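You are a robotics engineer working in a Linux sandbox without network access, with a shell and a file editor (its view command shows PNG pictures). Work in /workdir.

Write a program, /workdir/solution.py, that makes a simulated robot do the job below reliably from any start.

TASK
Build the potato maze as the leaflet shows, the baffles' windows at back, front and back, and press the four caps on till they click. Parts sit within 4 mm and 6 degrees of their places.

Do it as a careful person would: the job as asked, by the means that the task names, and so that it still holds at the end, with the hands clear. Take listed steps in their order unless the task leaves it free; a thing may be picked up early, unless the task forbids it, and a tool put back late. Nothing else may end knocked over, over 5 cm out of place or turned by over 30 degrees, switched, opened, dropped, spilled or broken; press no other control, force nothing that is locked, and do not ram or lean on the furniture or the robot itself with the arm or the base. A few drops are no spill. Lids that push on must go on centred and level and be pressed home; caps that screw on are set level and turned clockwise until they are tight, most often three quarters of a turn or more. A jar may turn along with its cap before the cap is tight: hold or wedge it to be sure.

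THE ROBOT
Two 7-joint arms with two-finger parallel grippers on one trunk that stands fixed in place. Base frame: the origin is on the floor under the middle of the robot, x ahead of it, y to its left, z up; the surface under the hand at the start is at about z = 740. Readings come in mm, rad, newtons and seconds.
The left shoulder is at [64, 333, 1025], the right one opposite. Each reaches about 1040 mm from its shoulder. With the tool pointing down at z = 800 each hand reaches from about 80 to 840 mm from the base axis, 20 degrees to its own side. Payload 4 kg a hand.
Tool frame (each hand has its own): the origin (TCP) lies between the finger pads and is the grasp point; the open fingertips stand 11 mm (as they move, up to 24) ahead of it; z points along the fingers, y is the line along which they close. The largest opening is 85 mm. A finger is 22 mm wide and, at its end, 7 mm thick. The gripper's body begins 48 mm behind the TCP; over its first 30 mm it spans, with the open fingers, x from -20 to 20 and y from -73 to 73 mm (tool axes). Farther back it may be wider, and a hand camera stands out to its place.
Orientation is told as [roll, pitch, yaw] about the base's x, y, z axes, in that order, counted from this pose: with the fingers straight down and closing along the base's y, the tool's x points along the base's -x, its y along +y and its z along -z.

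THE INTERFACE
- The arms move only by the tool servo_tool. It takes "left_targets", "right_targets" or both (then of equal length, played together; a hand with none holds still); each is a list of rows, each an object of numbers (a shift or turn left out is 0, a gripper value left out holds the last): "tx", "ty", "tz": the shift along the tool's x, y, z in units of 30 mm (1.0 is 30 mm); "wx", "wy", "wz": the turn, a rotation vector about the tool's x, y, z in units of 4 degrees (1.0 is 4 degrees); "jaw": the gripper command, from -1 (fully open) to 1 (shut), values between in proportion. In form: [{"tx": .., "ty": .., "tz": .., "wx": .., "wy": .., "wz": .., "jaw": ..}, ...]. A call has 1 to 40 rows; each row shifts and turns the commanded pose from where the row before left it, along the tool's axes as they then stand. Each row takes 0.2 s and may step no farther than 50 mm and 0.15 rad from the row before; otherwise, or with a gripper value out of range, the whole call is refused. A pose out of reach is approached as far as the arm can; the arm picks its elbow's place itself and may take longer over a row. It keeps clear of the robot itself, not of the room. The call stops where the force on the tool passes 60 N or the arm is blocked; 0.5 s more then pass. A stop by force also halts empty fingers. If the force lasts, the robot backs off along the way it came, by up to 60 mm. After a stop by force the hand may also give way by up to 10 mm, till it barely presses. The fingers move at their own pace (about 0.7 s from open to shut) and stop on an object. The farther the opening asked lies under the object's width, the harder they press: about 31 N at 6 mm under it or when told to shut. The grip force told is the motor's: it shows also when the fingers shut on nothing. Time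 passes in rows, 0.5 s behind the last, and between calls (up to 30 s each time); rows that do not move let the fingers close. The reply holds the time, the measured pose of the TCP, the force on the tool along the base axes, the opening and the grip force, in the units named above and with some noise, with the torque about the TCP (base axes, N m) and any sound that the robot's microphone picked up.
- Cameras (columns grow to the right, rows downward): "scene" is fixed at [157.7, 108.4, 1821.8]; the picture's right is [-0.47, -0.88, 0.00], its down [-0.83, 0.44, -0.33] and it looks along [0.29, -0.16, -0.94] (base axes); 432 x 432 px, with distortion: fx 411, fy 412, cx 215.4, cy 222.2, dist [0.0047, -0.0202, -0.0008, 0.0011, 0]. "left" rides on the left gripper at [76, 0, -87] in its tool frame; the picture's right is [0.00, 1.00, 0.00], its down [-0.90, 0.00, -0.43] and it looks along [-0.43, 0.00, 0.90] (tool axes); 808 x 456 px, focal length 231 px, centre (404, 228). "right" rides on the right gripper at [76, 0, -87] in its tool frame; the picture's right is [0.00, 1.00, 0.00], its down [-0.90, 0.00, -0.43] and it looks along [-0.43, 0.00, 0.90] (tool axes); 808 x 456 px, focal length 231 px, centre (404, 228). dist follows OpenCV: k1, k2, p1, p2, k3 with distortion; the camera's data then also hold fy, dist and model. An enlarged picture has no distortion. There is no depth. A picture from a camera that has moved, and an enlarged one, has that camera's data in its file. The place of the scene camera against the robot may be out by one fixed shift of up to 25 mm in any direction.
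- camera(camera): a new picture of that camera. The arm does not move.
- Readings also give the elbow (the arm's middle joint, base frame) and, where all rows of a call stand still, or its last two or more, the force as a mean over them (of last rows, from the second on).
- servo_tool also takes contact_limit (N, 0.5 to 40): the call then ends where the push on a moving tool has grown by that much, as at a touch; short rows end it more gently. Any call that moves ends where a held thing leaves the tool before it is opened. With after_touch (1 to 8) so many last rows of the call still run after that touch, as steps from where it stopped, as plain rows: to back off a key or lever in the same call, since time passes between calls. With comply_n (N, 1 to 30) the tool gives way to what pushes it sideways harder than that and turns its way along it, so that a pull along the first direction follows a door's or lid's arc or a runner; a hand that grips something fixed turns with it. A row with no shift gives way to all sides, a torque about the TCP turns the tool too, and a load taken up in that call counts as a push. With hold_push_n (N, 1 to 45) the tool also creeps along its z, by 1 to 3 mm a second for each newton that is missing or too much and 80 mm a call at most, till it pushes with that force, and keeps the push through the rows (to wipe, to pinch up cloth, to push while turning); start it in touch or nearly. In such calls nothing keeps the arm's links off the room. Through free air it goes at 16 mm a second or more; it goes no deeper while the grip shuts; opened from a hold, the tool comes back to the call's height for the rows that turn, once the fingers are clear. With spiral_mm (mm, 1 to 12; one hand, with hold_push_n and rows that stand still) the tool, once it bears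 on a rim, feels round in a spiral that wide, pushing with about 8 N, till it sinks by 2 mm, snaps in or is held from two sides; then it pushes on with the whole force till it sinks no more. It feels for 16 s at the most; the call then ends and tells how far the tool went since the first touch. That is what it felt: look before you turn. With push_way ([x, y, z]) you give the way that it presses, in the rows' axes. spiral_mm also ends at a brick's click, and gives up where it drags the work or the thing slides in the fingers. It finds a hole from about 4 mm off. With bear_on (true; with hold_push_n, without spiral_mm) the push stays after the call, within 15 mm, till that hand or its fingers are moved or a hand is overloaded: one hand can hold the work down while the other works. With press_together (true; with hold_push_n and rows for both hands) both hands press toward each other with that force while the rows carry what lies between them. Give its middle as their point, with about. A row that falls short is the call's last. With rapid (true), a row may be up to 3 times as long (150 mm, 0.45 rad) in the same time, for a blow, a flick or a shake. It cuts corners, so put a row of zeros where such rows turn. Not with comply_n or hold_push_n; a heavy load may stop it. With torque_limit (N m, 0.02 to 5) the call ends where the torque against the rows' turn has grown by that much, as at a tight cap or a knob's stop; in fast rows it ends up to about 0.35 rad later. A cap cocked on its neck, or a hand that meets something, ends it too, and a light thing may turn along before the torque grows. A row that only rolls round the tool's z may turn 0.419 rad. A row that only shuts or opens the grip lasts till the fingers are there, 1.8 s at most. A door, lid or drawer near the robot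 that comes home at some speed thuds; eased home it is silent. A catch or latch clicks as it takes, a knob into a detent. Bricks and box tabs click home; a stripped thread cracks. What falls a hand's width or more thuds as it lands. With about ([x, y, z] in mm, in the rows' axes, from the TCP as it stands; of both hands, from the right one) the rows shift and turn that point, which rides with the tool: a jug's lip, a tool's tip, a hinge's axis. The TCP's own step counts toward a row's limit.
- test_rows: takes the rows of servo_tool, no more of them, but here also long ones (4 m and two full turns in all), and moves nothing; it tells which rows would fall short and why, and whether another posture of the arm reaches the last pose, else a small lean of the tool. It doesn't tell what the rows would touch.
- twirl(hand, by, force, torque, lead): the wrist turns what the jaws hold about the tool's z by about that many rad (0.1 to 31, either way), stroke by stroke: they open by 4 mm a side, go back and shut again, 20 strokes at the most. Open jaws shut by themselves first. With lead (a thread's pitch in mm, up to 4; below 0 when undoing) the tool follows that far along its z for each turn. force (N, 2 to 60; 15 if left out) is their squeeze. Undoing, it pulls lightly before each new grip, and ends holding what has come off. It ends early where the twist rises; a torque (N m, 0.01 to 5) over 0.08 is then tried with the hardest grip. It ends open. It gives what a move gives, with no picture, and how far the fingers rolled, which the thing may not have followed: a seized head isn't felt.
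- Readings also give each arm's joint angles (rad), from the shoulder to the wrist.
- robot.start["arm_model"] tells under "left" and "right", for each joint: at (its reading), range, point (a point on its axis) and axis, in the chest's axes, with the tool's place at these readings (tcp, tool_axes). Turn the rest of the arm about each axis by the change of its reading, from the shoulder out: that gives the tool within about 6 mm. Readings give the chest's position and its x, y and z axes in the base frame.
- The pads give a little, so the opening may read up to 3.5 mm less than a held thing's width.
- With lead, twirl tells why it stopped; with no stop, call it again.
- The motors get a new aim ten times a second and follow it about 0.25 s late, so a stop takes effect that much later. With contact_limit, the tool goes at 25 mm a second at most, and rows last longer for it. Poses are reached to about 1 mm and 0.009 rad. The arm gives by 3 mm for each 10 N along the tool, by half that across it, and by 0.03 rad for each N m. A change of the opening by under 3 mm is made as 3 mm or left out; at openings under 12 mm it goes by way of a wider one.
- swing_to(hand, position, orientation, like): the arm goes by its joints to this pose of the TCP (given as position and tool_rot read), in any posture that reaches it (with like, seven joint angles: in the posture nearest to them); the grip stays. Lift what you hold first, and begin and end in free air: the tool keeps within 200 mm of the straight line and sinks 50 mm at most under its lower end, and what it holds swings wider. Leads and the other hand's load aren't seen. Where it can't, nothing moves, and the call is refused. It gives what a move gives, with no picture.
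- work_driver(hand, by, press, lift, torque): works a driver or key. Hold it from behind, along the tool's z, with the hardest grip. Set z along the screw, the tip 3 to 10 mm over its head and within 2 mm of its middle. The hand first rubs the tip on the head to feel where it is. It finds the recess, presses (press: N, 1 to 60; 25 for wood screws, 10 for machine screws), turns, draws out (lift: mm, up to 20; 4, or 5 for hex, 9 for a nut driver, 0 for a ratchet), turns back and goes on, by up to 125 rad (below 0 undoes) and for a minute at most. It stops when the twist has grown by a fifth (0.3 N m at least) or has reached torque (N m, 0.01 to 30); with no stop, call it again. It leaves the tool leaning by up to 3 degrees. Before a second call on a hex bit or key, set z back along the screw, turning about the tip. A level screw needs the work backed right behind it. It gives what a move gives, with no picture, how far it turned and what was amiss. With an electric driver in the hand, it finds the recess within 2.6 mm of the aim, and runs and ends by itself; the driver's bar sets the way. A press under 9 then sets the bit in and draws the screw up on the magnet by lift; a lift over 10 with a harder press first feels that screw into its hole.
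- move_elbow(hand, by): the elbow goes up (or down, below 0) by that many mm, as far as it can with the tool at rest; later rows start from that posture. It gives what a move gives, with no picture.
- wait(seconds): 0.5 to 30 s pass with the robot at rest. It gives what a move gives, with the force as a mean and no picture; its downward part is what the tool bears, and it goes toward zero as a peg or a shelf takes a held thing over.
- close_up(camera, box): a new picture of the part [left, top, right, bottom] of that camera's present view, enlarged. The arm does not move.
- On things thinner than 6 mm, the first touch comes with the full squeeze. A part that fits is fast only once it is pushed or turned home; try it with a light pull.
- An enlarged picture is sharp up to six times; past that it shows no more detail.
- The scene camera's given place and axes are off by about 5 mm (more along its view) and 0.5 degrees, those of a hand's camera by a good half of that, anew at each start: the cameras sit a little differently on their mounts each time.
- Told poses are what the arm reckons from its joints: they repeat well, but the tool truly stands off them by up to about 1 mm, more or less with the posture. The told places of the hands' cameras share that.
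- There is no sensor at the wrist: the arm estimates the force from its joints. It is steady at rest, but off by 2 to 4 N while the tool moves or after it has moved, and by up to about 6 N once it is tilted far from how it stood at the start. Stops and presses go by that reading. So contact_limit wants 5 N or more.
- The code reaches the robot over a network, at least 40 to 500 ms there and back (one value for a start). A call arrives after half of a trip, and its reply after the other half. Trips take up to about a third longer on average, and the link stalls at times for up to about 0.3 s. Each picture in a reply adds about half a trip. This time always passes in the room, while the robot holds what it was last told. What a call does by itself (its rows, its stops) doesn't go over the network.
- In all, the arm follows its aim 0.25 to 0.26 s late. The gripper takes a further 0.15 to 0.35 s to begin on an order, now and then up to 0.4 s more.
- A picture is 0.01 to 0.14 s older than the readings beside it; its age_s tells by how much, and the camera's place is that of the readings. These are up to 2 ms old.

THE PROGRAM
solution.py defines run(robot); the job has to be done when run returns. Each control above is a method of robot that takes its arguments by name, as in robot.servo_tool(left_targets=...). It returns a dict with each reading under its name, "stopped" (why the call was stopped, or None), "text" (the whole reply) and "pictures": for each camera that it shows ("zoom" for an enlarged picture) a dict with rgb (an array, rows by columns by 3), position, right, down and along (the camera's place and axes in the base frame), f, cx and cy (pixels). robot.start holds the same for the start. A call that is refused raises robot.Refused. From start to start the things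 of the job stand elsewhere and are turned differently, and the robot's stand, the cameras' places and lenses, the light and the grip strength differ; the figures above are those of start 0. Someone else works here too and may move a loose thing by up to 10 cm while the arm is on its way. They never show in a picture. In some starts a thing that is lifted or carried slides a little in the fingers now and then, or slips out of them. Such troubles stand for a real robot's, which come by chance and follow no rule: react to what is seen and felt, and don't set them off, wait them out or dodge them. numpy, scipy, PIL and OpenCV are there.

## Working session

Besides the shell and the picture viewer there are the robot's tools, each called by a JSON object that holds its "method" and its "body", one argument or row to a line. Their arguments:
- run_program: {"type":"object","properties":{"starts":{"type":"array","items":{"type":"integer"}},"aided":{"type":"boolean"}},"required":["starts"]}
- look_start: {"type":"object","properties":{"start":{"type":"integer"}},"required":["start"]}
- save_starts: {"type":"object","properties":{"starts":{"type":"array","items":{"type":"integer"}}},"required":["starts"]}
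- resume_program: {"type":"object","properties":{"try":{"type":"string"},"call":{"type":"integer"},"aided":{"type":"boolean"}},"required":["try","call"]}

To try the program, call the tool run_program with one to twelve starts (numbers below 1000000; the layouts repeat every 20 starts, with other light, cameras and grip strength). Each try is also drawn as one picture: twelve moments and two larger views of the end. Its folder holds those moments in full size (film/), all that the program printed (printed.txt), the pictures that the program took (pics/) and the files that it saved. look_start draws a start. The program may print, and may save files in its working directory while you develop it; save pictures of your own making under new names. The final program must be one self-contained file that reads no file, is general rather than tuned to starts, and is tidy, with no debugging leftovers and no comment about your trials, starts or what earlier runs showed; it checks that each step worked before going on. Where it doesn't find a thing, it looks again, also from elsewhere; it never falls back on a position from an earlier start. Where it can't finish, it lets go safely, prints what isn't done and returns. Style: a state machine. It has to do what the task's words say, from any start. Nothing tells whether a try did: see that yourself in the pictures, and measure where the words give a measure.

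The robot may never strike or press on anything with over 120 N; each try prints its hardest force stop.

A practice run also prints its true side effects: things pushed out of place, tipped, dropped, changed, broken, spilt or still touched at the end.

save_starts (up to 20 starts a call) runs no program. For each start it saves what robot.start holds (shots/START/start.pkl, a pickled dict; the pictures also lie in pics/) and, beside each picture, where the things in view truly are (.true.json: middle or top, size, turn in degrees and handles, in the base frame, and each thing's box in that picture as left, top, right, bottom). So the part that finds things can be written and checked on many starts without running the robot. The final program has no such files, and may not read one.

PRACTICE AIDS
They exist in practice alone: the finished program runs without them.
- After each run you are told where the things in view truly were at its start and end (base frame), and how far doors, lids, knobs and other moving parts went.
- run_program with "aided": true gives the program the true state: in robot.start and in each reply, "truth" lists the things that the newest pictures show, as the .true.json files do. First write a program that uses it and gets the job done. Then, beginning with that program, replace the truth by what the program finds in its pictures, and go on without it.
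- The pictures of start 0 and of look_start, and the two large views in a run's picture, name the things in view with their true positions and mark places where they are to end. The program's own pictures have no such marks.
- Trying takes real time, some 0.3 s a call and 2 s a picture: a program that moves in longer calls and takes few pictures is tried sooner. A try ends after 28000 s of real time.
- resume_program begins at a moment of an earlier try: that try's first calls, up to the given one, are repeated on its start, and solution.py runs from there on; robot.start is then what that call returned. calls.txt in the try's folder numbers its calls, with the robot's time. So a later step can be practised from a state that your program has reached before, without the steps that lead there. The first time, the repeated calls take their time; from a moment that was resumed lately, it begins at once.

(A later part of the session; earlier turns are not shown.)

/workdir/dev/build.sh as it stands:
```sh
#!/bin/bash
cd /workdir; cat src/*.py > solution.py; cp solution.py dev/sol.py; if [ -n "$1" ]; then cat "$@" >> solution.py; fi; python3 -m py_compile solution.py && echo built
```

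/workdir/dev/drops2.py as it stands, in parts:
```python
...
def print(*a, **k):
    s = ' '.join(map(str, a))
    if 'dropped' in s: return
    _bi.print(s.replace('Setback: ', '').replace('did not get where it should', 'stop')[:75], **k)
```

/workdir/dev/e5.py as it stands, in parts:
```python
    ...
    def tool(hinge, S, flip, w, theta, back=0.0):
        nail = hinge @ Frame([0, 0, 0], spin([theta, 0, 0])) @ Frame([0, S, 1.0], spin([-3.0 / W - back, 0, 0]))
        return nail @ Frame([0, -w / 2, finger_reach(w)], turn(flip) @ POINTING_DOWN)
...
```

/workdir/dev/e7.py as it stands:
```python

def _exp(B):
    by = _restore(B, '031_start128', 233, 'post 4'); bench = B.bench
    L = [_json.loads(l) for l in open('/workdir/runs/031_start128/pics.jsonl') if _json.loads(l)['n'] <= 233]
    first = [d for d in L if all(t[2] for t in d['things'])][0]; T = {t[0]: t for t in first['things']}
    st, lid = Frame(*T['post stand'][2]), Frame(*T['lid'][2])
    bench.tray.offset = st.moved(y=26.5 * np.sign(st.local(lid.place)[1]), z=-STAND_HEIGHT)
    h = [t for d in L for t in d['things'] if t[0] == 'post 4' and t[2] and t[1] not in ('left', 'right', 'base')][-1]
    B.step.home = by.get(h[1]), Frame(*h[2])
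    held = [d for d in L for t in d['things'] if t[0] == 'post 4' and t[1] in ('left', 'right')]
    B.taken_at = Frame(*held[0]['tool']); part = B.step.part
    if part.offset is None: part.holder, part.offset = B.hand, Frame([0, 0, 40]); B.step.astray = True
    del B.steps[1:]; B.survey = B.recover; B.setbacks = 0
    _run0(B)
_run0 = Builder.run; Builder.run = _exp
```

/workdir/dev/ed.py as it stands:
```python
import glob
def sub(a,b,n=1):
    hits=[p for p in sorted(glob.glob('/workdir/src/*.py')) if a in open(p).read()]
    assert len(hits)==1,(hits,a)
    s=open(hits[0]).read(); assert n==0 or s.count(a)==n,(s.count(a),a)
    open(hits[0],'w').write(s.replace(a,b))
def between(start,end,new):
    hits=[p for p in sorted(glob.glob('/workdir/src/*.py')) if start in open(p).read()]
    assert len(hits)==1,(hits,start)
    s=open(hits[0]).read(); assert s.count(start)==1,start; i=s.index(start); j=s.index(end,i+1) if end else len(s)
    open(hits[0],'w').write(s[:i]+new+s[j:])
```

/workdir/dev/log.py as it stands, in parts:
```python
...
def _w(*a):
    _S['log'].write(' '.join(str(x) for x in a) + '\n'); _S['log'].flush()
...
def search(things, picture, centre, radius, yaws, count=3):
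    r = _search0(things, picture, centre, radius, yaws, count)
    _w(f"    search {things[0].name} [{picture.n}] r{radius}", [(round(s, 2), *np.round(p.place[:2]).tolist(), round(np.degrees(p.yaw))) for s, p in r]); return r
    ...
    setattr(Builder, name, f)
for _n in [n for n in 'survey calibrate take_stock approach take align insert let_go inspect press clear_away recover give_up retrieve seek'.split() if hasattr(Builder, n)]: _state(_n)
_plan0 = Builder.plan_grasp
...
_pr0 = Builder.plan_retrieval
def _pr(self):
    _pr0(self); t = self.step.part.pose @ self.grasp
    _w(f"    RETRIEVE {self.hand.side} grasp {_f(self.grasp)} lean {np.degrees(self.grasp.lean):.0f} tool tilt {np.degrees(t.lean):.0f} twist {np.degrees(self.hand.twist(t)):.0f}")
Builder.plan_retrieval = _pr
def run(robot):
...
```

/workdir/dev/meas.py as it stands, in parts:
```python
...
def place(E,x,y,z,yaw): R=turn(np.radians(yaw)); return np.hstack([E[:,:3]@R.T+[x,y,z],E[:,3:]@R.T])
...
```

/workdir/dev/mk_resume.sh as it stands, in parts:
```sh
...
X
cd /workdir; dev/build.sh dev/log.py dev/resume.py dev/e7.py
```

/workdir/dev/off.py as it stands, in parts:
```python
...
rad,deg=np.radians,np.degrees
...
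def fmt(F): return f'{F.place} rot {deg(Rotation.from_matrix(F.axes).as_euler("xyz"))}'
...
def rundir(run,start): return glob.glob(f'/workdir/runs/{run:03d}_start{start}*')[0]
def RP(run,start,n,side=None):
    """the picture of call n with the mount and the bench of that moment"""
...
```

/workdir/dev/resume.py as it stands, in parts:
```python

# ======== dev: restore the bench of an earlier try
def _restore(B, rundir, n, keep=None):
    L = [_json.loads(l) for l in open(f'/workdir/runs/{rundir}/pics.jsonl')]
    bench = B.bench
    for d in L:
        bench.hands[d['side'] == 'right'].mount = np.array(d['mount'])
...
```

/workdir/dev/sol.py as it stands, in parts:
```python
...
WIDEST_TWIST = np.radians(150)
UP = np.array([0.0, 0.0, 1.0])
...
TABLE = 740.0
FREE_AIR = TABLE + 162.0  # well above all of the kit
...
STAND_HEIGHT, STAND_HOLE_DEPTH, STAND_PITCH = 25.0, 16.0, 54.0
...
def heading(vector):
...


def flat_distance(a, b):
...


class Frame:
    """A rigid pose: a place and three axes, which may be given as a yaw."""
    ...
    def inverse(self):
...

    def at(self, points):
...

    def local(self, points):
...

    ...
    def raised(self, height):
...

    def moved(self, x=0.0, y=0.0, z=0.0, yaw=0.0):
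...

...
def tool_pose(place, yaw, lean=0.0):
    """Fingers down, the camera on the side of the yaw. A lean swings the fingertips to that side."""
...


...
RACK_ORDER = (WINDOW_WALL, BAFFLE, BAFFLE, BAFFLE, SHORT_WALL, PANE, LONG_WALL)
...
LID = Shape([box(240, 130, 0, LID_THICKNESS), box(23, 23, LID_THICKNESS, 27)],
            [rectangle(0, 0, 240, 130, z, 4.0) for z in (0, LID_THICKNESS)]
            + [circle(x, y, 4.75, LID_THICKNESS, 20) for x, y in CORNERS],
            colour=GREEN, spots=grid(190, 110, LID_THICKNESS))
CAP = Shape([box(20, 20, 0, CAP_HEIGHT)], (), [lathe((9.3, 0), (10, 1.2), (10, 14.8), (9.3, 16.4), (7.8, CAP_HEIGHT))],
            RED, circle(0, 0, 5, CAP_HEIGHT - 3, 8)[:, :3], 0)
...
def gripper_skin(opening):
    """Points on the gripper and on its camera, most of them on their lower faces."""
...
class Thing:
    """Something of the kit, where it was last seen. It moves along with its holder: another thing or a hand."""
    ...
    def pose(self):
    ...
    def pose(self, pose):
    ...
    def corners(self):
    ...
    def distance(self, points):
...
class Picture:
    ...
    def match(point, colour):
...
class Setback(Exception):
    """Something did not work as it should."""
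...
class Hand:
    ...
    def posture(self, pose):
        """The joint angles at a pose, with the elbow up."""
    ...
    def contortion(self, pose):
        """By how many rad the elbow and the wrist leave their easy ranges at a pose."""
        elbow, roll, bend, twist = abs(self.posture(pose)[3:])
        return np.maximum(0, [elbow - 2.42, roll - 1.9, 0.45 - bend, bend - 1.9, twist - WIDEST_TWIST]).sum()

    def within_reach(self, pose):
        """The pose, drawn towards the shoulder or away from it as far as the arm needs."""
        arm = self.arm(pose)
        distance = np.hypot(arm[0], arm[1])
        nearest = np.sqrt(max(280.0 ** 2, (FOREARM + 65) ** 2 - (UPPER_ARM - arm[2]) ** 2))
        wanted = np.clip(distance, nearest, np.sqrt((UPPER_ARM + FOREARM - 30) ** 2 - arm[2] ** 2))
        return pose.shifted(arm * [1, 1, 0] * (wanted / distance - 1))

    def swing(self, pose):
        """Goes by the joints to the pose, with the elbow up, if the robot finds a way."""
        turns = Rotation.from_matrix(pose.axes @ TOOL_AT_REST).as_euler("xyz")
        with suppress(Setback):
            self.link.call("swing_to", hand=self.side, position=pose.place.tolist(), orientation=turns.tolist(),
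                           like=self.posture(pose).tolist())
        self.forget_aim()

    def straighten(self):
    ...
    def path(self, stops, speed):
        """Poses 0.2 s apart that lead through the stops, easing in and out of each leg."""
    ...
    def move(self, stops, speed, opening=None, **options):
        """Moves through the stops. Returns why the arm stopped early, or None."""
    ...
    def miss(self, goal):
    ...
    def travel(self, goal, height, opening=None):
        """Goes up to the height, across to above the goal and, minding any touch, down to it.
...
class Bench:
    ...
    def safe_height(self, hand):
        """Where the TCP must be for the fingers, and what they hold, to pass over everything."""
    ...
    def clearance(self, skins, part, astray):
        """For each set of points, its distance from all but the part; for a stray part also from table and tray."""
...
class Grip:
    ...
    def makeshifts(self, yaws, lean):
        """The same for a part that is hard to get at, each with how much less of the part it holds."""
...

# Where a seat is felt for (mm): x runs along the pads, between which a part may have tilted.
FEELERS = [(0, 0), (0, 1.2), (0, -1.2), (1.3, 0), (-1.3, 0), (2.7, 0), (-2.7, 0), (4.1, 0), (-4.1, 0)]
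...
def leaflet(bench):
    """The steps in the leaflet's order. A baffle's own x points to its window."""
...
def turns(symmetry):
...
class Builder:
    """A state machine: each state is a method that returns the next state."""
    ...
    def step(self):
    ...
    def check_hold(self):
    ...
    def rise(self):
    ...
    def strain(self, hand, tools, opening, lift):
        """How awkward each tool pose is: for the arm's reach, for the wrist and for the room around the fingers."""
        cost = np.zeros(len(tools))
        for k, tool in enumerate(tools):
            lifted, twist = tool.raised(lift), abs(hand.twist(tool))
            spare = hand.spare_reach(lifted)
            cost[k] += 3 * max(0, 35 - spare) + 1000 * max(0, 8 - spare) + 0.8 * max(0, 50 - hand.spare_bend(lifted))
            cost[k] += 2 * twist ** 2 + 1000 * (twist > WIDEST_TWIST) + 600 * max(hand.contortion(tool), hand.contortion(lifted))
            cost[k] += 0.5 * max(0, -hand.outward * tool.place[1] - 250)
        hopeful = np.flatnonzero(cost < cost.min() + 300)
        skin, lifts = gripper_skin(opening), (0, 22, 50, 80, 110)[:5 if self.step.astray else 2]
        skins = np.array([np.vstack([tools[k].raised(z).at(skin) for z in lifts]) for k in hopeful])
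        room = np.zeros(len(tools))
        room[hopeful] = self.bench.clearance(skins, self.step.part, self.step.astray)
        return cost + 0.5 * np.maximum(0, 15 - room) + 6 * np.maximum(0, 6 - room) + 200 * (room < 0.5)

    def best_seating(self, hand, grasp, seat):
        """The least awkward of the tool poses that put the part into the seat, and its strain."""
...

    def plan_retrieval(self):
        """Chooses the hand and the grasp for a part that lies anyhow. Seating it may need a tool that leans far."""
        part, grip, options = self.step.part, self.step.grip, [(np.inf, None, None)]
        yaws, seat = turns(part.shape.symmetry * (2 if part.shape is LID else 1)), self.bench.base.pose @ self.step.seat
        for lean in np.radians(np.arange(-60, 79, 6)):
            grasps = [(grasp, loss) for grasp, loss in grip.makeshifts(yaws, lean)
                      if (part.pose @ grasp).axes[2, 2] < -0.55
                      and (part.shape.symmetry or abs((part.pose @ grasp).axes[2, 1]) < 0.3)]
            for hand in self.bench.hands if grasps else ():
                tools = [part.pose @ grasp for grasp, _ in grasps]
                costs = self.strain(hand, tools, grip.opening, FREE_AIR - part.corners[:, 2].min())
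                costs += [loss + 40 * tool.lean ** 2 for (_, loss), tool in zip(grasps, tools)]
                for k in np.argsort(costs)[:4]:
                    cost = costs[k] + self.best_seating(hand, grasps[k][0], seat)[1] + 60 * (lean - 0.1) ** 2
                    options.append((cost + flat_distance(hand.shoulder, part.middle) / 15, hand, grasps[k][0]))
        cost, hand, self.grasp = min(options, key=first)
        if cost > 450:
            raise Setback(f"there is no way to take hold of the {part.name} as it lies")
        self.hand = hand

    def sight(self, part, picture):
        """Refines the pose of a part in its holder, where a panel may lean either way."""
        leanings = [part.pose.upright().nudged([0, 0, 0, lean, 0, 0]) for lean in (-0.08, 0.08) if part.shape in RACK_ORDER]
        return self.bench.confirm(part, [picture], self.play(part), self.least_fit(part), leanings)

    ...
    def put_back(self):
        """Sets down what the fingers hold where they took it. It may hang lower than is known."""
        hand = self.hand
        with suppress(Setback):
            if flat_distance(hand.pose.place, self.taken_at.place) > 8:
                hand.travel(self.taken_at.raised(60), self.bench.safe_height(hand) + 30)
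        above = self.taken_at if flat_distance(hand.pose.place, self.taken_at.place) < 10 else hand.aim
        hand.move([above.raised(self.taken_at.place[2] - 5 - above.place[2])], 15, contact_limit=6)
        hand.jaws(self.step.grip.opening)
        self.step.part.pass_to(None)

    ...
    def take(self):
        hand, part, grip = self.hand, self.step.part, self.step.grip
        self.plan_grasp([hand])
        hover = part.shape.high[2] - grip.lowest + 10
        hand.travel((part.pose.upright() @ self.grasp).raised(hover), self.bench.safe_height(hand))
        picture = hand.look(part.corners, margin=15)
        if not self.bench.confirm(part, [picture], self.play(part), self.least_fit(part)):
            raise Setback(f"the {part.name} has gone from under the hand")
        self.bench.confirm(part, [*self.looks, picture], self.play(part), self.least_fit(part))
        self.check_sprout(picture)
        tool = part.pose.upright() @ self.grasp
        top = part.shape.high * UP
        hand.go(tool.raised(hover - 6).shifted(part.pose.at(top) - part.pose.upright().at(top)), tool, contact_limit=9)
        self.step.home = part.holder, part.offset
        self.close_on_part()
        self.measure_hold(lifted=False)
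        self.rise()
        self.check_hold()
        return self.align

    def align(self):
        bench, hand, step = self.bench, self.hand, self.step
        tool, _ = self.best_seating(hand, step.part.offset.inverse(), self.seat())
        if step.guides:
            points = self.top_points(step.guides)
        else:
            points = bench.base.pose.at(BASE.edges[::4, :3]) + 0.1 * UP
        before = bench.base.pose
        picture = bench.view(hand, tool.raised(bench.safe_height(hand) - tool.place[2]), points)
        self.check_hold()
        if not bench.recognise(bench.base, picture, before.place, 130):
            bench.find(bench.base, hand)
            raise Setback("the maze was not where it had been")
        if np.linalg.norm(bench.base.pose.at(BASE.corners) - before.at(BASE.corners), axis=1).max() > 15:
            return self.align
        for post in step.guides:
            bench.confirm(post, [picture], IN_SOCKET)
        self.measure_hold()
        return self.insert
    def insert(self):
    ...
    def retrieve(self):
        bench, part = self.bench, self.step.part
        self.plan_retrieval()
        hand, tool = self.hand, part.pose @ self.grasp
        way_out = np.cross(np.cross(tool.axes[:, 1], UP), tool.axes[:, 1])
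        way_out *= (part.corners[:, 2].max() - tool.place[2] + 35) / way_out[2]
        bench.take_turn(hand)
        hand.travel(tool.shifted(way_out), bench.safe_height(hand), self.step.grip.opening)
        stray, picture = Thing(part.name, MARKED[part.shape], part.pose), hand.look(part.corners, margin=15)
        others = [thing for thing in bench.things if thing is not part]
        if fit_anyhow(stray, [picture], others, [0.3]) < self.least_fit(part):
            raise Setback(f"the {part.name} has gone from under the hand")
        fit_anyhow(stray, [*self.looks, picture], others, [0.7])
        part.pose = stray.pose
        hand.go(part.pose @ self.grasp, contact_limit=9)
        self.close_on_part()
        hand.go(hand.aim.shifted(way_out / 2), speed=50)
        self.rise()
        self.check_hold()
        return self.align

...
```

```bash
cd /workdir; cat > dev/showq.sh <<'E'
#!/bin/bash
awk -v a=$2 -v b=$3 '{ if (match($0,/^ *#[0-9]+/)) {n=substr($0,RSTART,RLENGTH); gsub(/[ #]/,"",n); cur=n+0}; if (cur>=a && cur<=b) print }' /workdir/runs/$1/log.txt | grep -vE '^    +(any|fit|search)' | sed -E "s/\{'contact_limit': ([0-9]+)\}/cl\1/; s/ +/ /g; s/ real[0-9]+//; s/ t[0-9]+ / /; s/ F\[[^]]*\]//" | cut -c1-${W:-150}
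E
chmod +x dev/showq.sh; dev/showq.sh 033_start102 96 114; echo; dev/showq.sh 033_start109 392 410; echo; dev/showq.sh 033_start112 76 83
```

```text
 #96 r 20r p[523.4 -21.2 929.9] w85.2 q[ 0.38 0.72 -0.4 1.25 0.27 1.23 1.52] ey-234 
 #98 r 16r p[523. -20.7 929.6] w85.2 q[ 0.6 0.68 0.04 1.26 -0.03 1.2 0.03] ey-185 
 #100 r 16r p[523.2 -20.7 929.5] w85.2 q[ 0.82 0.7 0.44 1.27 -0.29 1.24 -1.48] ey-135 
 PIN [97, 99, 101] around [523. -21. 782.] -> 0.92 at [524. -20. 780.] tilt 102 TRUTH d[1.2 1.4 0.8] dyaw 0.0 tilt 100
== retrieve potato #101 t258
 RETRIEVE right grasp [13.3 -0. 30.83][180. -78. 180.] lean 78 tool tilt 24 twist -17
 #102 r 14r p[530.5 -21.6 917.6] w56.4 q[ 0.51 1.05 0.08 0.63 -0.23 1.85 -0.29] ey-156 
 #103 r 2r cl9 p[531. -21.6 838.8] w56.4 q[ 0.51 1.11 0.08 0.76 -0.23 1.68 -0.26] ey-150 
 #105 r 2r cl9 p[529.9 -19.4 791.8] w56.4 q[ 0.52 1.15 0.07 0.83 -0.23 1.55 -0.24] ey-145 
 #106 r 1r p[530.1 -19.4 792.2] w36.4 q[ 0.52 1.14 0.07 0.83 -0.23 1.55 -0.24] ey-145 
 #107 r 5r p[530.7 -20.3 815.4] w36.4 q[ 0.52 1.11 0.07 0.81 -0.22 1.59 -0.24] ey-148 
 #108 r 11r p[529.8 -20. 939.3] w36.4 q[ 0.51 1.02 0.07 0.62 -0.22 1.88 -0.3 ] ey-160 
== align potato #108 t283
 #109 r 24r p[410.6 169.7 938.2] w36.4 q[ 1.61 1.05 0.45 1.13 0.71 1.36 -2.05] ey37 
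 #110 r 5r p[410.8 169.5 938.1] w36.4 q[ 1.61 1.05 0.45 1.13 0.71 1.36 -2.05] ey36 
 #111 r 5r p[410.8 169.5 938.2] w36.4 q[ 1.61 1.05 0.45 1.13 0.71 1.36 -2.05] ey36 
!! SETBACK the right hand did not get where it should: it fell short
== recover potato #111 t290
 #112 r 2r p[410.8 169.6 940.1] w35.5 q[ 1.61 1.05 0.45 1.13 0.71 1.36 -2.05] ey36 
== align potato #112 t291
 #113 r 5r p[410.8 169.6 939.9] w35.5 q[ 1.61 1.05 0.45 1.13 0.71 1.36 -2.05] ey36 
 #114 r 5r p[410.9 169.6 939.9] w35.5 q[ 1.61 1.05 0.45 1.13 0.71 1.36 -2.05] ey36 

 #393 r 16r p[ 468.5 -282.7 930.1] w85.2 q[ 0.43 0.38 0.42 1.81 -0.18 0.98 0.19] ey-270 
 #395 r 16r p[ 469. -283. 930.1] w85.2 q[ 0.71 0.45 0.85 1.82 -0.39 1.04 -1.3 ] ey-212 
 PIN [392, 394, 396] around [ 469. -283. 761.] -> 0.90 at [ 467. -286. 762.] tilt 104 TRUTH d[-0. -0.4 -0.8] dyaw 1.7 tilt 104
== retrieve post 4 #396 t892
 RETRIEVE right grasp [18.19 -0. 90.5 ][180. -60. 180.] lean 60 tool tilt 46 twist -8
 #397 r 16r p[ 483.6 -319.2 917.8] w38.0 q[-0.09 0.88 0.37 1.27 -0.61 1.81 0.01] ey-367 
 #398 r 5r cl9 p[ 483.1 -318.6 823.5] w38.0 q[-0.11 1.02 0.34 1.32 -0.63 1.65 0.09] ey-374 
 #400 r 2r cl9 p[ 490.9 -307.5 772.9] w38.0 q[-0.09 1.12 0.33 1.28 -0.67 1.59 0.1 ] ey-372 
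 #401 r 1r p[ 490.8 -307.7 772.8] w20.0 q[-0.09 1.13 0.33 1.28 -0.67 1.59 0.1 ] ey-372 
 #402 r 5r p[ 486.9 -313. 798.5] w20.0 q[-0.1 1.07 0.34 1.3 -0.65 1.62 0.1 ] ey-373 
 #403 r 13r p[ 486.7 -313.2 994.6] w20.0 q[-0.1 0.8 0.36 1.17 -0.61 1.97 -0.09] ey-366 
== align post 4 #403 t916
 #404 r 24r p[263.8 304.1 993.2] w20.0 q[ 1.61 0.81 -0.06 1.23 1.09 1.23 -1.94] ey-25 
 #405 r 5r p[263.8 304.6 993.5] w20.0 q[ 1.61 0.81 -0.06 1.23 1.09 1.23 -1.94] ey-24 
 #406 r 5r p[263.7 304.6 993. ] w20.0 q[ 1.61 0.81 -0.06 1.23 1.09 1.23 -1.94] ey-24 
!! SETBACK the right hand did not get where it should: it fell short
== recover post 4 #406 t924
 #407 r 2r p[263.7 304.8 995.2] w20.0 q[ 1.61 0.81 -0.06 1.22 1.09 1.24 -1.93] ey-25 
== align post 4 #407 t925
 #408 r 2r p[263.7 304.7 995. ] w20.0 q[ 1.61 0.81 -0.06 1.22 1.09 1.24 -1.93] ey-25 
 #409 r 5r p[263.7 304.7 995. ] w20.0 q[ 1.61 0.81 -0.06 1.22 1.09 1.24 -1.93] ey-25 
 #410 r 5r p[263.7 304.7 995. ] w20.0 q[ 1.61 0.81 -0.06 1.22 1.09 1.24 -1.93] ey-25 
!! SETBACK the right hand did not get where it should: it fell short
== recover post 4 #410 t927
== align post 4 #410 t927

 #76 r 16r p[ 476.7 -134.6 929.8] w85.2 q[-0.13 0.65 -0.92 1.62 0.55 1.15 1.22] ey-369 
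 PIN [73, 75, 77] around [ 475. -134. 759.] -> 0.94 at [ 475. -135. 756.] tilt 99 TRUTH d[ 0.7 -0.3 -0.3] dyaw 0.0 tilt 99
== retrieve potato #77 t211
 RETRIEVE right grasp [ 3.48 12.97 37.76][-180. -54. -105.] lean 54 tool tilt 45 twist -100
 #78 r move_elbow p[ 476.2 -134.4 929.8] q[ 0.3 0.48 -0.2 1.64 0.1 1.03 1.61] ey-278 
 #79 r 34r p[ 466.2 -145.5 917.8] w56.5 q[ 0.29 0.44 0.46 2.22 -1.4 0.96 -0.59] ey-285 
 #80 r 5r cl9 p[ 466.2 -146. 817.8] w56.5 q[ 0.24 0.73 0.41 2.28 -1.72 1.01 -0.18] ey-270 
 #82 r 2r cl9 p[ 468.3 -145.9 810.1] w56.5 q[ 0.24 0.75 0.4 2.28 -1.74 1.01 -0.16] ey-268 stopped in row 1 (right hand): the force on the tool changed
!! SETBACK the right hand did not get where it should: stopped in row 1 (right hand): the force on the tool changed by as much as was asked; the comma
== recover potato #82 t240
 #83 r 10r p[ 466.7 -146.9 917.5] w56.5 q[ 0.28 0.44 0.45 2.22 -1.41 0.95 -0.59] ey-286 
```

```bash
cd /workdir && dev/build.sh && cat > dev/t_112.py <<'E'
import sys; sys.path.insert(0,'dev')
from off import *
p,b=RP(33,112,81); tool=p.hand.pose; print(fmt(tool),'z',tool.axes[:,2],'x',tool.axes[:,0],'wrist',tool.at([0,0,-309]))
skin=gripper_skin(56)
for dz in (0,-8,-25,-45):
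    pts=tool.raised(dz).at(skin)
    print(dz,[(t.name,round(t.distance(pts).min(),1),skin[np.argmin(t.distance(pts))].round().tolist()) for t in b.things if t.distance(pts).min()<25])
print(glob.glob(rundir(33,112)+'/film/*'))
E
python3 dev/t_112.py
```

```text
built
[ 466.2 -146.   817.8] rot [-173.93   44.81 -103.22] z [ 0.26  0.66 -0.71] x [-0.16 -0.69 -0.7 ] wrist [ 384.84 -349.31 1035.81]
0 [('potato', np.float64(23.7), [11.0, -28.0, 20.0]), ('post 1', np.float64(0.0), [19.0, -27.0, -78.0]), ('post 2', np.float64(6.2), [86.0, -25.0, -70.0])]
-8 [('post stand', np.float64(22.1), [105.0, -25.0, -70.0]), ('potato', np.float64(17.7), [11.0, -28.0, 20.0]), ('post 1', np.float64(0.0), [19.0, -36.0, -78.0]), ('post 2', np.float64(6.2), [86.0, -25.0, -70.0])]
-25 [('post stand', np.float64(5.1), [105.0, -25.0, -70.0]), ('potato', np.float64(8.3), [11.0, 28.0, 20.0]), ('post 1', np.float64(0.0), [19.0, -36.0, -78.0]), ('post 2', np.float64(4.0), [38.0, -45.0, -108.0])]
-45 [('post stand', np.float64(0.0), [86.0, -25.0, -70.0]), ('lid', np.float64(22.5), [8.0, -44.0, 12.0]), ('potato', np.float64(4.2), [11.0, -28.0, 20.0]), ('post 1', np.float64(0.0), [19.0, -36.0, -78.0]), ('post 2', np.float64(0.0), [38.0, -45.0, -139.0]), ('post 3', np.float64(24.0), [38.0, -45.0, -170.0])]
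['/workdir/runs/033_start112/film/06_598s.png', '/workdir/runs/033_start112/film/09_1212s.png', '/workdir/runs/033_start112/film/10_1501s.png', '/workdir/runs/033_start112/film/08_1037s.png', '/workdir/runs/033_start112/film/00_0s.png', '/workdir/runs/033_start112/film/05_378s.png', '/workdir/runs/033_start112/film/11_1719s.png', '/workdir/runs/033_start112/film/07_839s.png', '/workdir/runs/033_start112/film/01_50s.png', '/workdir/runs/033_start112/film/03_161s.png', '/workdir/runs/033_start112/film/04_251s.png', '/workdir/runs/033_start112/film/02_108s.png']
```

```bash
cd /workdir && python3 - <<'E'
import sys; sys.path.insert(0,'dev')
from ed import *
between('''        """By how many rad the elbow and the wrist''','    def within_reach','''        """By how many rad the joints leave their easy ranges at a pose."""
        inward, _, _, elbow, roll, bend, twist = self.posture(pose)
        excess = [inward - 1.3, elbow - 2.42, abs(roll) - 1.9, 0.45 - bend, bend - 1.9, abs(twist) - WIDEST_TWIST]
        return np.maximum(0, excess).sum()

''')
sub('200 * (room < 0.5)','500 * (room < 0.5)')
between('    def plan_retrieval(self):','    def sight(self','''    def plan_retrieval(self, seating):
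        """Chooses the hand and the grasp for a part that lies anyhow, and returns the strain of taking and, if asked,
        of seating it. That may need a tool that leans far."""
        part, grip, options = self.step.part, self.step.grip, [(np.inf, self.hand, None)]
        yaws, seat = turns(part.shape.symmetry * (2 if part.shape is LID else 1)), self.bench.base.pose @ self.step.seat
        for lean in np.radians(np.arange(-60, 79, 6) if seating else (-90, -72, 72, 90)):
            grasps = [(grasp, loss) for grasp, loss in grip.makeshifts(yaws, lean)
                      if (part.pose @ grasp).axes[2, 2] < -0.55
                      and (part.shape.symmetry or abs((part.pose @ grasp).axes[2, 1]) < 0.3)]
            for hand in self.bench.hands if grasps else ():
                tools = [part.pose @ grasp for grasp, _ in grasps]
                costs = self.strain(hand, tools, grip.opening, FREE_AIR - part.corners[:, 2].min())
                costs += [loss + 40 * tool.lean ** 2 for (_, loss), tool in zip(grasps, tools)]
                for k in np.argsort(costs)[:4]:
                    if seating and costs[k] < HOPELESS:
                        costs[k] += self.best_seating(hand, grasps[k][0], seat)[1] + 60 * (lean - 0.1) ** 2
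                    options.append((costs[k] + flat_distance(hand.shoulder, part.middle) / 15, hand, grasps[k][0]))
        cost, self.hand, self.grasp = min(options, key=first)
        return cost

''')
sub('''# Where a seat is felt for''','''AWKWARD, HOPELESS = 190, 450  # the strain of a plan

# Where a seat is felt for''')
sub('''        self.plan_retrieval()
        hand, tool = self.hand, part.pose @ self.grasp
''','''        may_turn = part.shape not in (*RACK_ORDER, LID) and part.pose.lean > 1 and self.setbacks < 4
        direct = self.plan_retrieval(seating=True) < (AWKWARD if may_turn else HOPELESS)
        if not direct and not (may_turn and self.plan_retrieval(seating=False) < HOPELESS):
            self.setbacks += 2
            raise Setback(f"there is no way to take hold of the {part.name} as it lies")
        hand, tool = self.hand, part.pose @ self.grasp
''')
sub('''        self.check_hold()
        return self.align

    def give_up(self):''','''        self.check_hold()
        return self.align if direct else self.turn_round

    def turn_round(self):
        """Lays the part down so that a slanted hand can come at it from its top end."""
        hand, part, opening = self.hand, self.step.part, self.step.grip.opening
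        lying = self.taken_at @ part.offset
        middle, lift = lying.at(part.shape.middle), FREE_AIR - TABLE
        slanted = tool_pose(self.taken_at.place + 8 * UP, heading(-lying.axes[:, 2]), 0.8)
        moves = [Frame(middle + [x, y, 0], yaw) @ Frame(-middle) for x in (-10, 0, 10) for y in (-10, 0, 10) for yaw in turns(16)]
        room = self.bench.clearance(np.array([(move @ lying).raised(10).at(part.shape.corners) for move in moves]), part, True)
        cost = self.strain(hand, [move @ self.taken_at for move in moves], opening, lift) + 50 * np.maximum(0, 4 - room)
        cost += np.minimum(*(self.strain(hand, [move @ slanted.moved(yaw=yaw) for move in moves], opening, lift)
                             for yaw in turns(2)))
        self.taken_at = moves[np.argmin(cost)] @ self.taken_at
        self.put_back()
        self.rise()
        self.setbacks += 1
        return self.seek

    def give_up(self):''')
between('''        with suppress(Setback):
            if flat_distance(hand.pose.place, self.taken_at.place) > 8:''','        hand.move([above.raised','''        with suppress(Setback):
            if hand.miss(self.taken_at.raised(hand.pose.place[2] - self.taken_at.place[2])) > 8:
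                hand.travel(self.taken_at.raised(60), self.bench.safe_height(hand) + 30)
        above = self.taken_at if flat_distance(hand.pose.place, self.taken_at.place) < 10 else hand.aim
''')
s=open('dev/log.py').read()
s=s.replace('''def _pr(self):
    _pr0(self); t = self.step.part.pose @ self.grasp
    _w(f"    RETRIEVE {self.hand.side} grasp''','''def _pr(self, seating):
    c = _pr0(self, seating)
    if self.grasp is None: return c
    t = self.step.part.pose @ self.grasp
    _w(f"    RETRIEVE {seating} cost {c:.0f} {self.hand.side} grasp''').replace('''twist {np.degrees(self.hand.twist(t)):.0f}")
Builder.plan_retrieval''','''twist {np.degrees(self.hand.twist(t)):.0f}"); return c
Builder.plan_retrieval''').replace("retrieve seek'","retrieve seek turn_round'")
open('dev/log.py','w').write(s)
E
dev/build.sh && cat > dev/t_plan.py <<'E'
"""re-plan the retrievals of logged runs offline"""
import sys,re; sys.path.insert(0,'dev')
from off import *
import off
from multiprocessing import Pool
def one(a):
    R,name,n=a; run,start=map(int,re.search(r'(\d+)_start(\d+)',R).groups())
    L=[json.loads(l) for l in open(R+'/pics.jsonl')]; m=min(d['n'] for d in L if d['n']>n)
    p,b=RP(run,start,m); d=[d for d in L if d['n']==m][0]
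    if name not in [t[0] for t in d['things']]: return ''
    f=[d for d in L if all(t[2] for t in d['things'])][0]; T={t[0]:t for t in f['things']}; st,lid=Frame(*T['post stand'][2]),Frame(*T['lid'][2])
    b.tray.offset=st.moved(y=26.5*np.sign(st.local(lid.place)[1]),z=-STAND_HEIGHT)
    B=Builder.__new__(Builder); B.bench=b; B.steps=[s for s in leaflet(b) if s.part.name==name]; B.step.astray=True; B.setbacks=0; B.hand=b.hands[0]; part=B.step.part
    t0=time.time(); c=B.plan_retrieval(True); t1=time.time()-t0
    if B.grasp is None: return f'{run}/{start}@{n} {name}: none'
    t=part.pose@B.grasp; seat=B.best_seating(B.hand,B.grasp,b.base.pose@B.step.seat)[0]
    out=f'{run}/{start}@{n} {name:8s} tilt {deg(part.pose.lean):.0f} cost {c:.0f} {B.hand.side[0]} lean {deg(B.grasp.lean)*np.sign(B.grasp.axes[2,0]):.0f} tool {deg(t.lean):.0f} seat q {B.hand.posture(seat)[[0,3,4,5,6]].round(1)} {t1:.0f}s'
    if part.pose.lean>1 and c>AWKWARD:
        c=B.plan_retrieval(False); out+=f' | top {c:.0f}'
        if c<HOPELESS:
            B.taken_at=part.pose@B.grasp; part.offset=B.grasp.inverse(); part.holder=Thing('h',CAP,B.taken_at)
            B.put_back=B.rise=lambda:None; B.turn_round(); part.offset=B.taken_at@part.offset; part.holder=None
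            c=B.plan_retrieval(True); out+=f' turned: cost {c:.0f} lean {deg(B.grasp.lean)*np.sign(B.grasp.axes[2,0]):.0f}'
    return out
if __name__=='__main__':
    A=[]
    for R in sorted(glob.glob('runs/030_*')+glob.glob('runs/033_*')):
        seen=set()
        for name,n in re.findall(r'== retrieve ([a-z 0-9]+?) #(\d+)',open(R+'/log.txt').read()):
            if name not in seen: seen.add(name); A.append((R,name,int(n)))
    with Pool(2) as pool:
        for o in pool.imap(one,A):
            if o: print(o,flush=True)
E
python3 dev/t_plan.py
```

```text
built
30/100@41 pot      tilt 1 cost 30 r lean -6 tool 6 seat q [0.7 1.5 0.1 0.9 0.6] 24s
30/100@88 potato   tilt 77 cost 178 r lean 66 tool 38 seat q [ 0.1  1.3 -0.9  1.5  2.6] 1s
30/101@62 pot      tilt 1 cost 36 r lean 12 tool 13 seat q [ 0.7  0.9  0.   1.  -0.2] 27s
30/102@42 pot      tilt 1 cost 26 r lean -6 tool 7 seat q [ 0.8  1.3 -0.1  1.  -0.5] 30s
30/102@89 potato   tilt 81 cost 143 r lean 60 tool 39 seat q [ 1.3  1.1  0.8  1.6 -2.4] 2s
30/103@73 potato   tilt 82 cost 184 r lean 78 tool 23 seat q [ 0.   1.2 -1.   1.7  2.6] 1s
30/104@232 post 3   tilt 0 cost 49 r lean 18 tool 18 seat q [ 0.7  1.1  0.2  0.9 -0.7] 3s
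30/104@389 lid      tilt 0 cost 45 r lean 0 tool 0 seat q [ 0.7  0.9 -0.   1.3  1. ] 3s
30/104@457 cap 2    tilt 4 cost 88 l lean 0 tool 4 seat q [0.3 1.1 0.  1.2 1.2] 23s
30/105@73 potato   tilt 85 cost 141 r lean -42 tool 53 seat q [ 0.6  1.1 -0.3  1.6 -0.4] 3s
30/105@421 lid      tilt 5 cost 35 r lean 0 tool 5 seat q [ 0.8  1.5 -0.   1.   0. ] 3s
33/102@46 pot      tilt 0 cost 26 r lean -6 tool 6 seat q [ 0.8  1.3 -0.1  1.  -0.5] 29s
33/102@101 potato   tilt 78 cost 200 r lean 78 tool 24 seat q [ 0.3  1.1 -1.1  1.7  2.5] 1s | top 49 turned: cost 146 lean 54
33/103@143 potato   tilt 71 cost 89 r lean 36 tool 35 seat q [ 0.3  2.2 -1.8  0.5  2.5] 5s
33/103@581 cap 3    tilt 1 cost 49 r lean -6 tool 6 seat q [ 0.8  1.  -0.1  1.3 -1.2] 18s
33/105@66 potato   tilt 0 cost 41 r lean -12 tool 12 seat q [0.8 1.6 0.  1.  0. ] 30s
33/105@420 cap 1    tilt 1 cost 54 r lean -12 tool 12 seat q [ 0.9  1.7 -0.1  1.1 -0.2] 24s
33/106@96 potato   tilt 81 cost 141 r lean 66 tool 33 seat q [ 0.1  1.3 -1.   1.5  2.5] 1s
33/109@67 pot      tilt 1 cost 30 l lean 0 tool 1 seat q [0.2 2.  0.  0.5 0.6] 35s
33/109@113 potato   tilt 59 cost 71 l lean 30 tool 29 seat q [-0.2  2.3 -1.3  0.5  2.5] 3s
33/109@396 post 4   tilt 76 cost 201 r lean 60 tool 46 seat q [ 0.7  1.7 -1.7  0.9  2.5] 0s | top 54 turned: cost 200 lean 60
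33/112@77 potato   tilt 81 cost 595 r lean 78 tool 24 seat q [ 0.1  1.3 -1.1  1.6  2.6] 1s | top 57 turned: cost 165 lean 60
33/112@537 cap 1    tilt 1 cost 72 r lean -18 tool 17 seat q [0.7 1.2 0.1 1.4 0.3] 28s
33/112@631 cap 4    tilt 90 cost 146 r lean 54 tool 36 seat q [ 0.1  2.  -1.6  0.8  2.6] 1s
```

```bash
cd /workdir && ls && wc -l src/*.py && cat dev/build.sh && cat dev/mk_resume.sh
```

```text
__pycache__
dev
old
pics
runs
shots
solution.py
src
start0
v
   35 src/a_head.py
   78 src/b_geom.py
  238 src/c_shapes.py
  299 src/d_vision.py
  219 src/e_hand.py
  210 src/f_bench.py
  588 src/g_build.py
 1667 total
#!/bin/bash
cd /workdir; cat src/*.py > solution.py; cp solution.py dev/sol.py; if [ -n "$1" ]; then cat "$@" >> solution.py; fi; python3 -m py_compile solution.py && echo built
#!/bin/bash
# usage: mk_resume.sh RUNDIR CALL PARTNAME NSTEPS
cat > /workdir/dev/e7.py <<X

def _exp(B):
    by = _restore(B, '$1', $2, '$3'); bench = B.bench
    L = [_json.loads(l) for l in open('/workdir/runs/$1/pics.jsonl') if _json.loads(l)['n'] <= $2]
    first = [d for d in L if all(t[2] for t in d['things'])][0]; T = {t[0]: t for t in first['things']}
    st, lid = Frame(*T['post stand'][2]), Frame(*T['lid'][2])
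    bench.tray.offset = st.moved(y=26.5 * np.sign(st.local(lid.place)[1]), z=-STAND_HEIGHT)
    h = [t for d in L for t in d['things'] if t[0] == '$3' and t[2] and t[1] not in ('left', 'right', 'base')][-1]
    B.step.home = by.get(h[1]), Frame(*h[2])
    held = [d for d in L for t in d['things'] if t[0] == '$3' and t[1] in ('left', 'right')]
    B.taken_at = Frame(*held[0]['tool']); part = B.step.part
    if part.offset is None: part.holder, part.offset = B.hand, Frame([0, 0, 40]); B.step.astray = True
    del B.steps[$4:]; B.survey = B.recover; B.setbacks = ${SB:-1}
    _run0(B)
_run0 = Builder.run; Builder.run = _exp
X
cd /workdir; dev/build.sh dev/log.py dev/resume.py dev/e7.py
```

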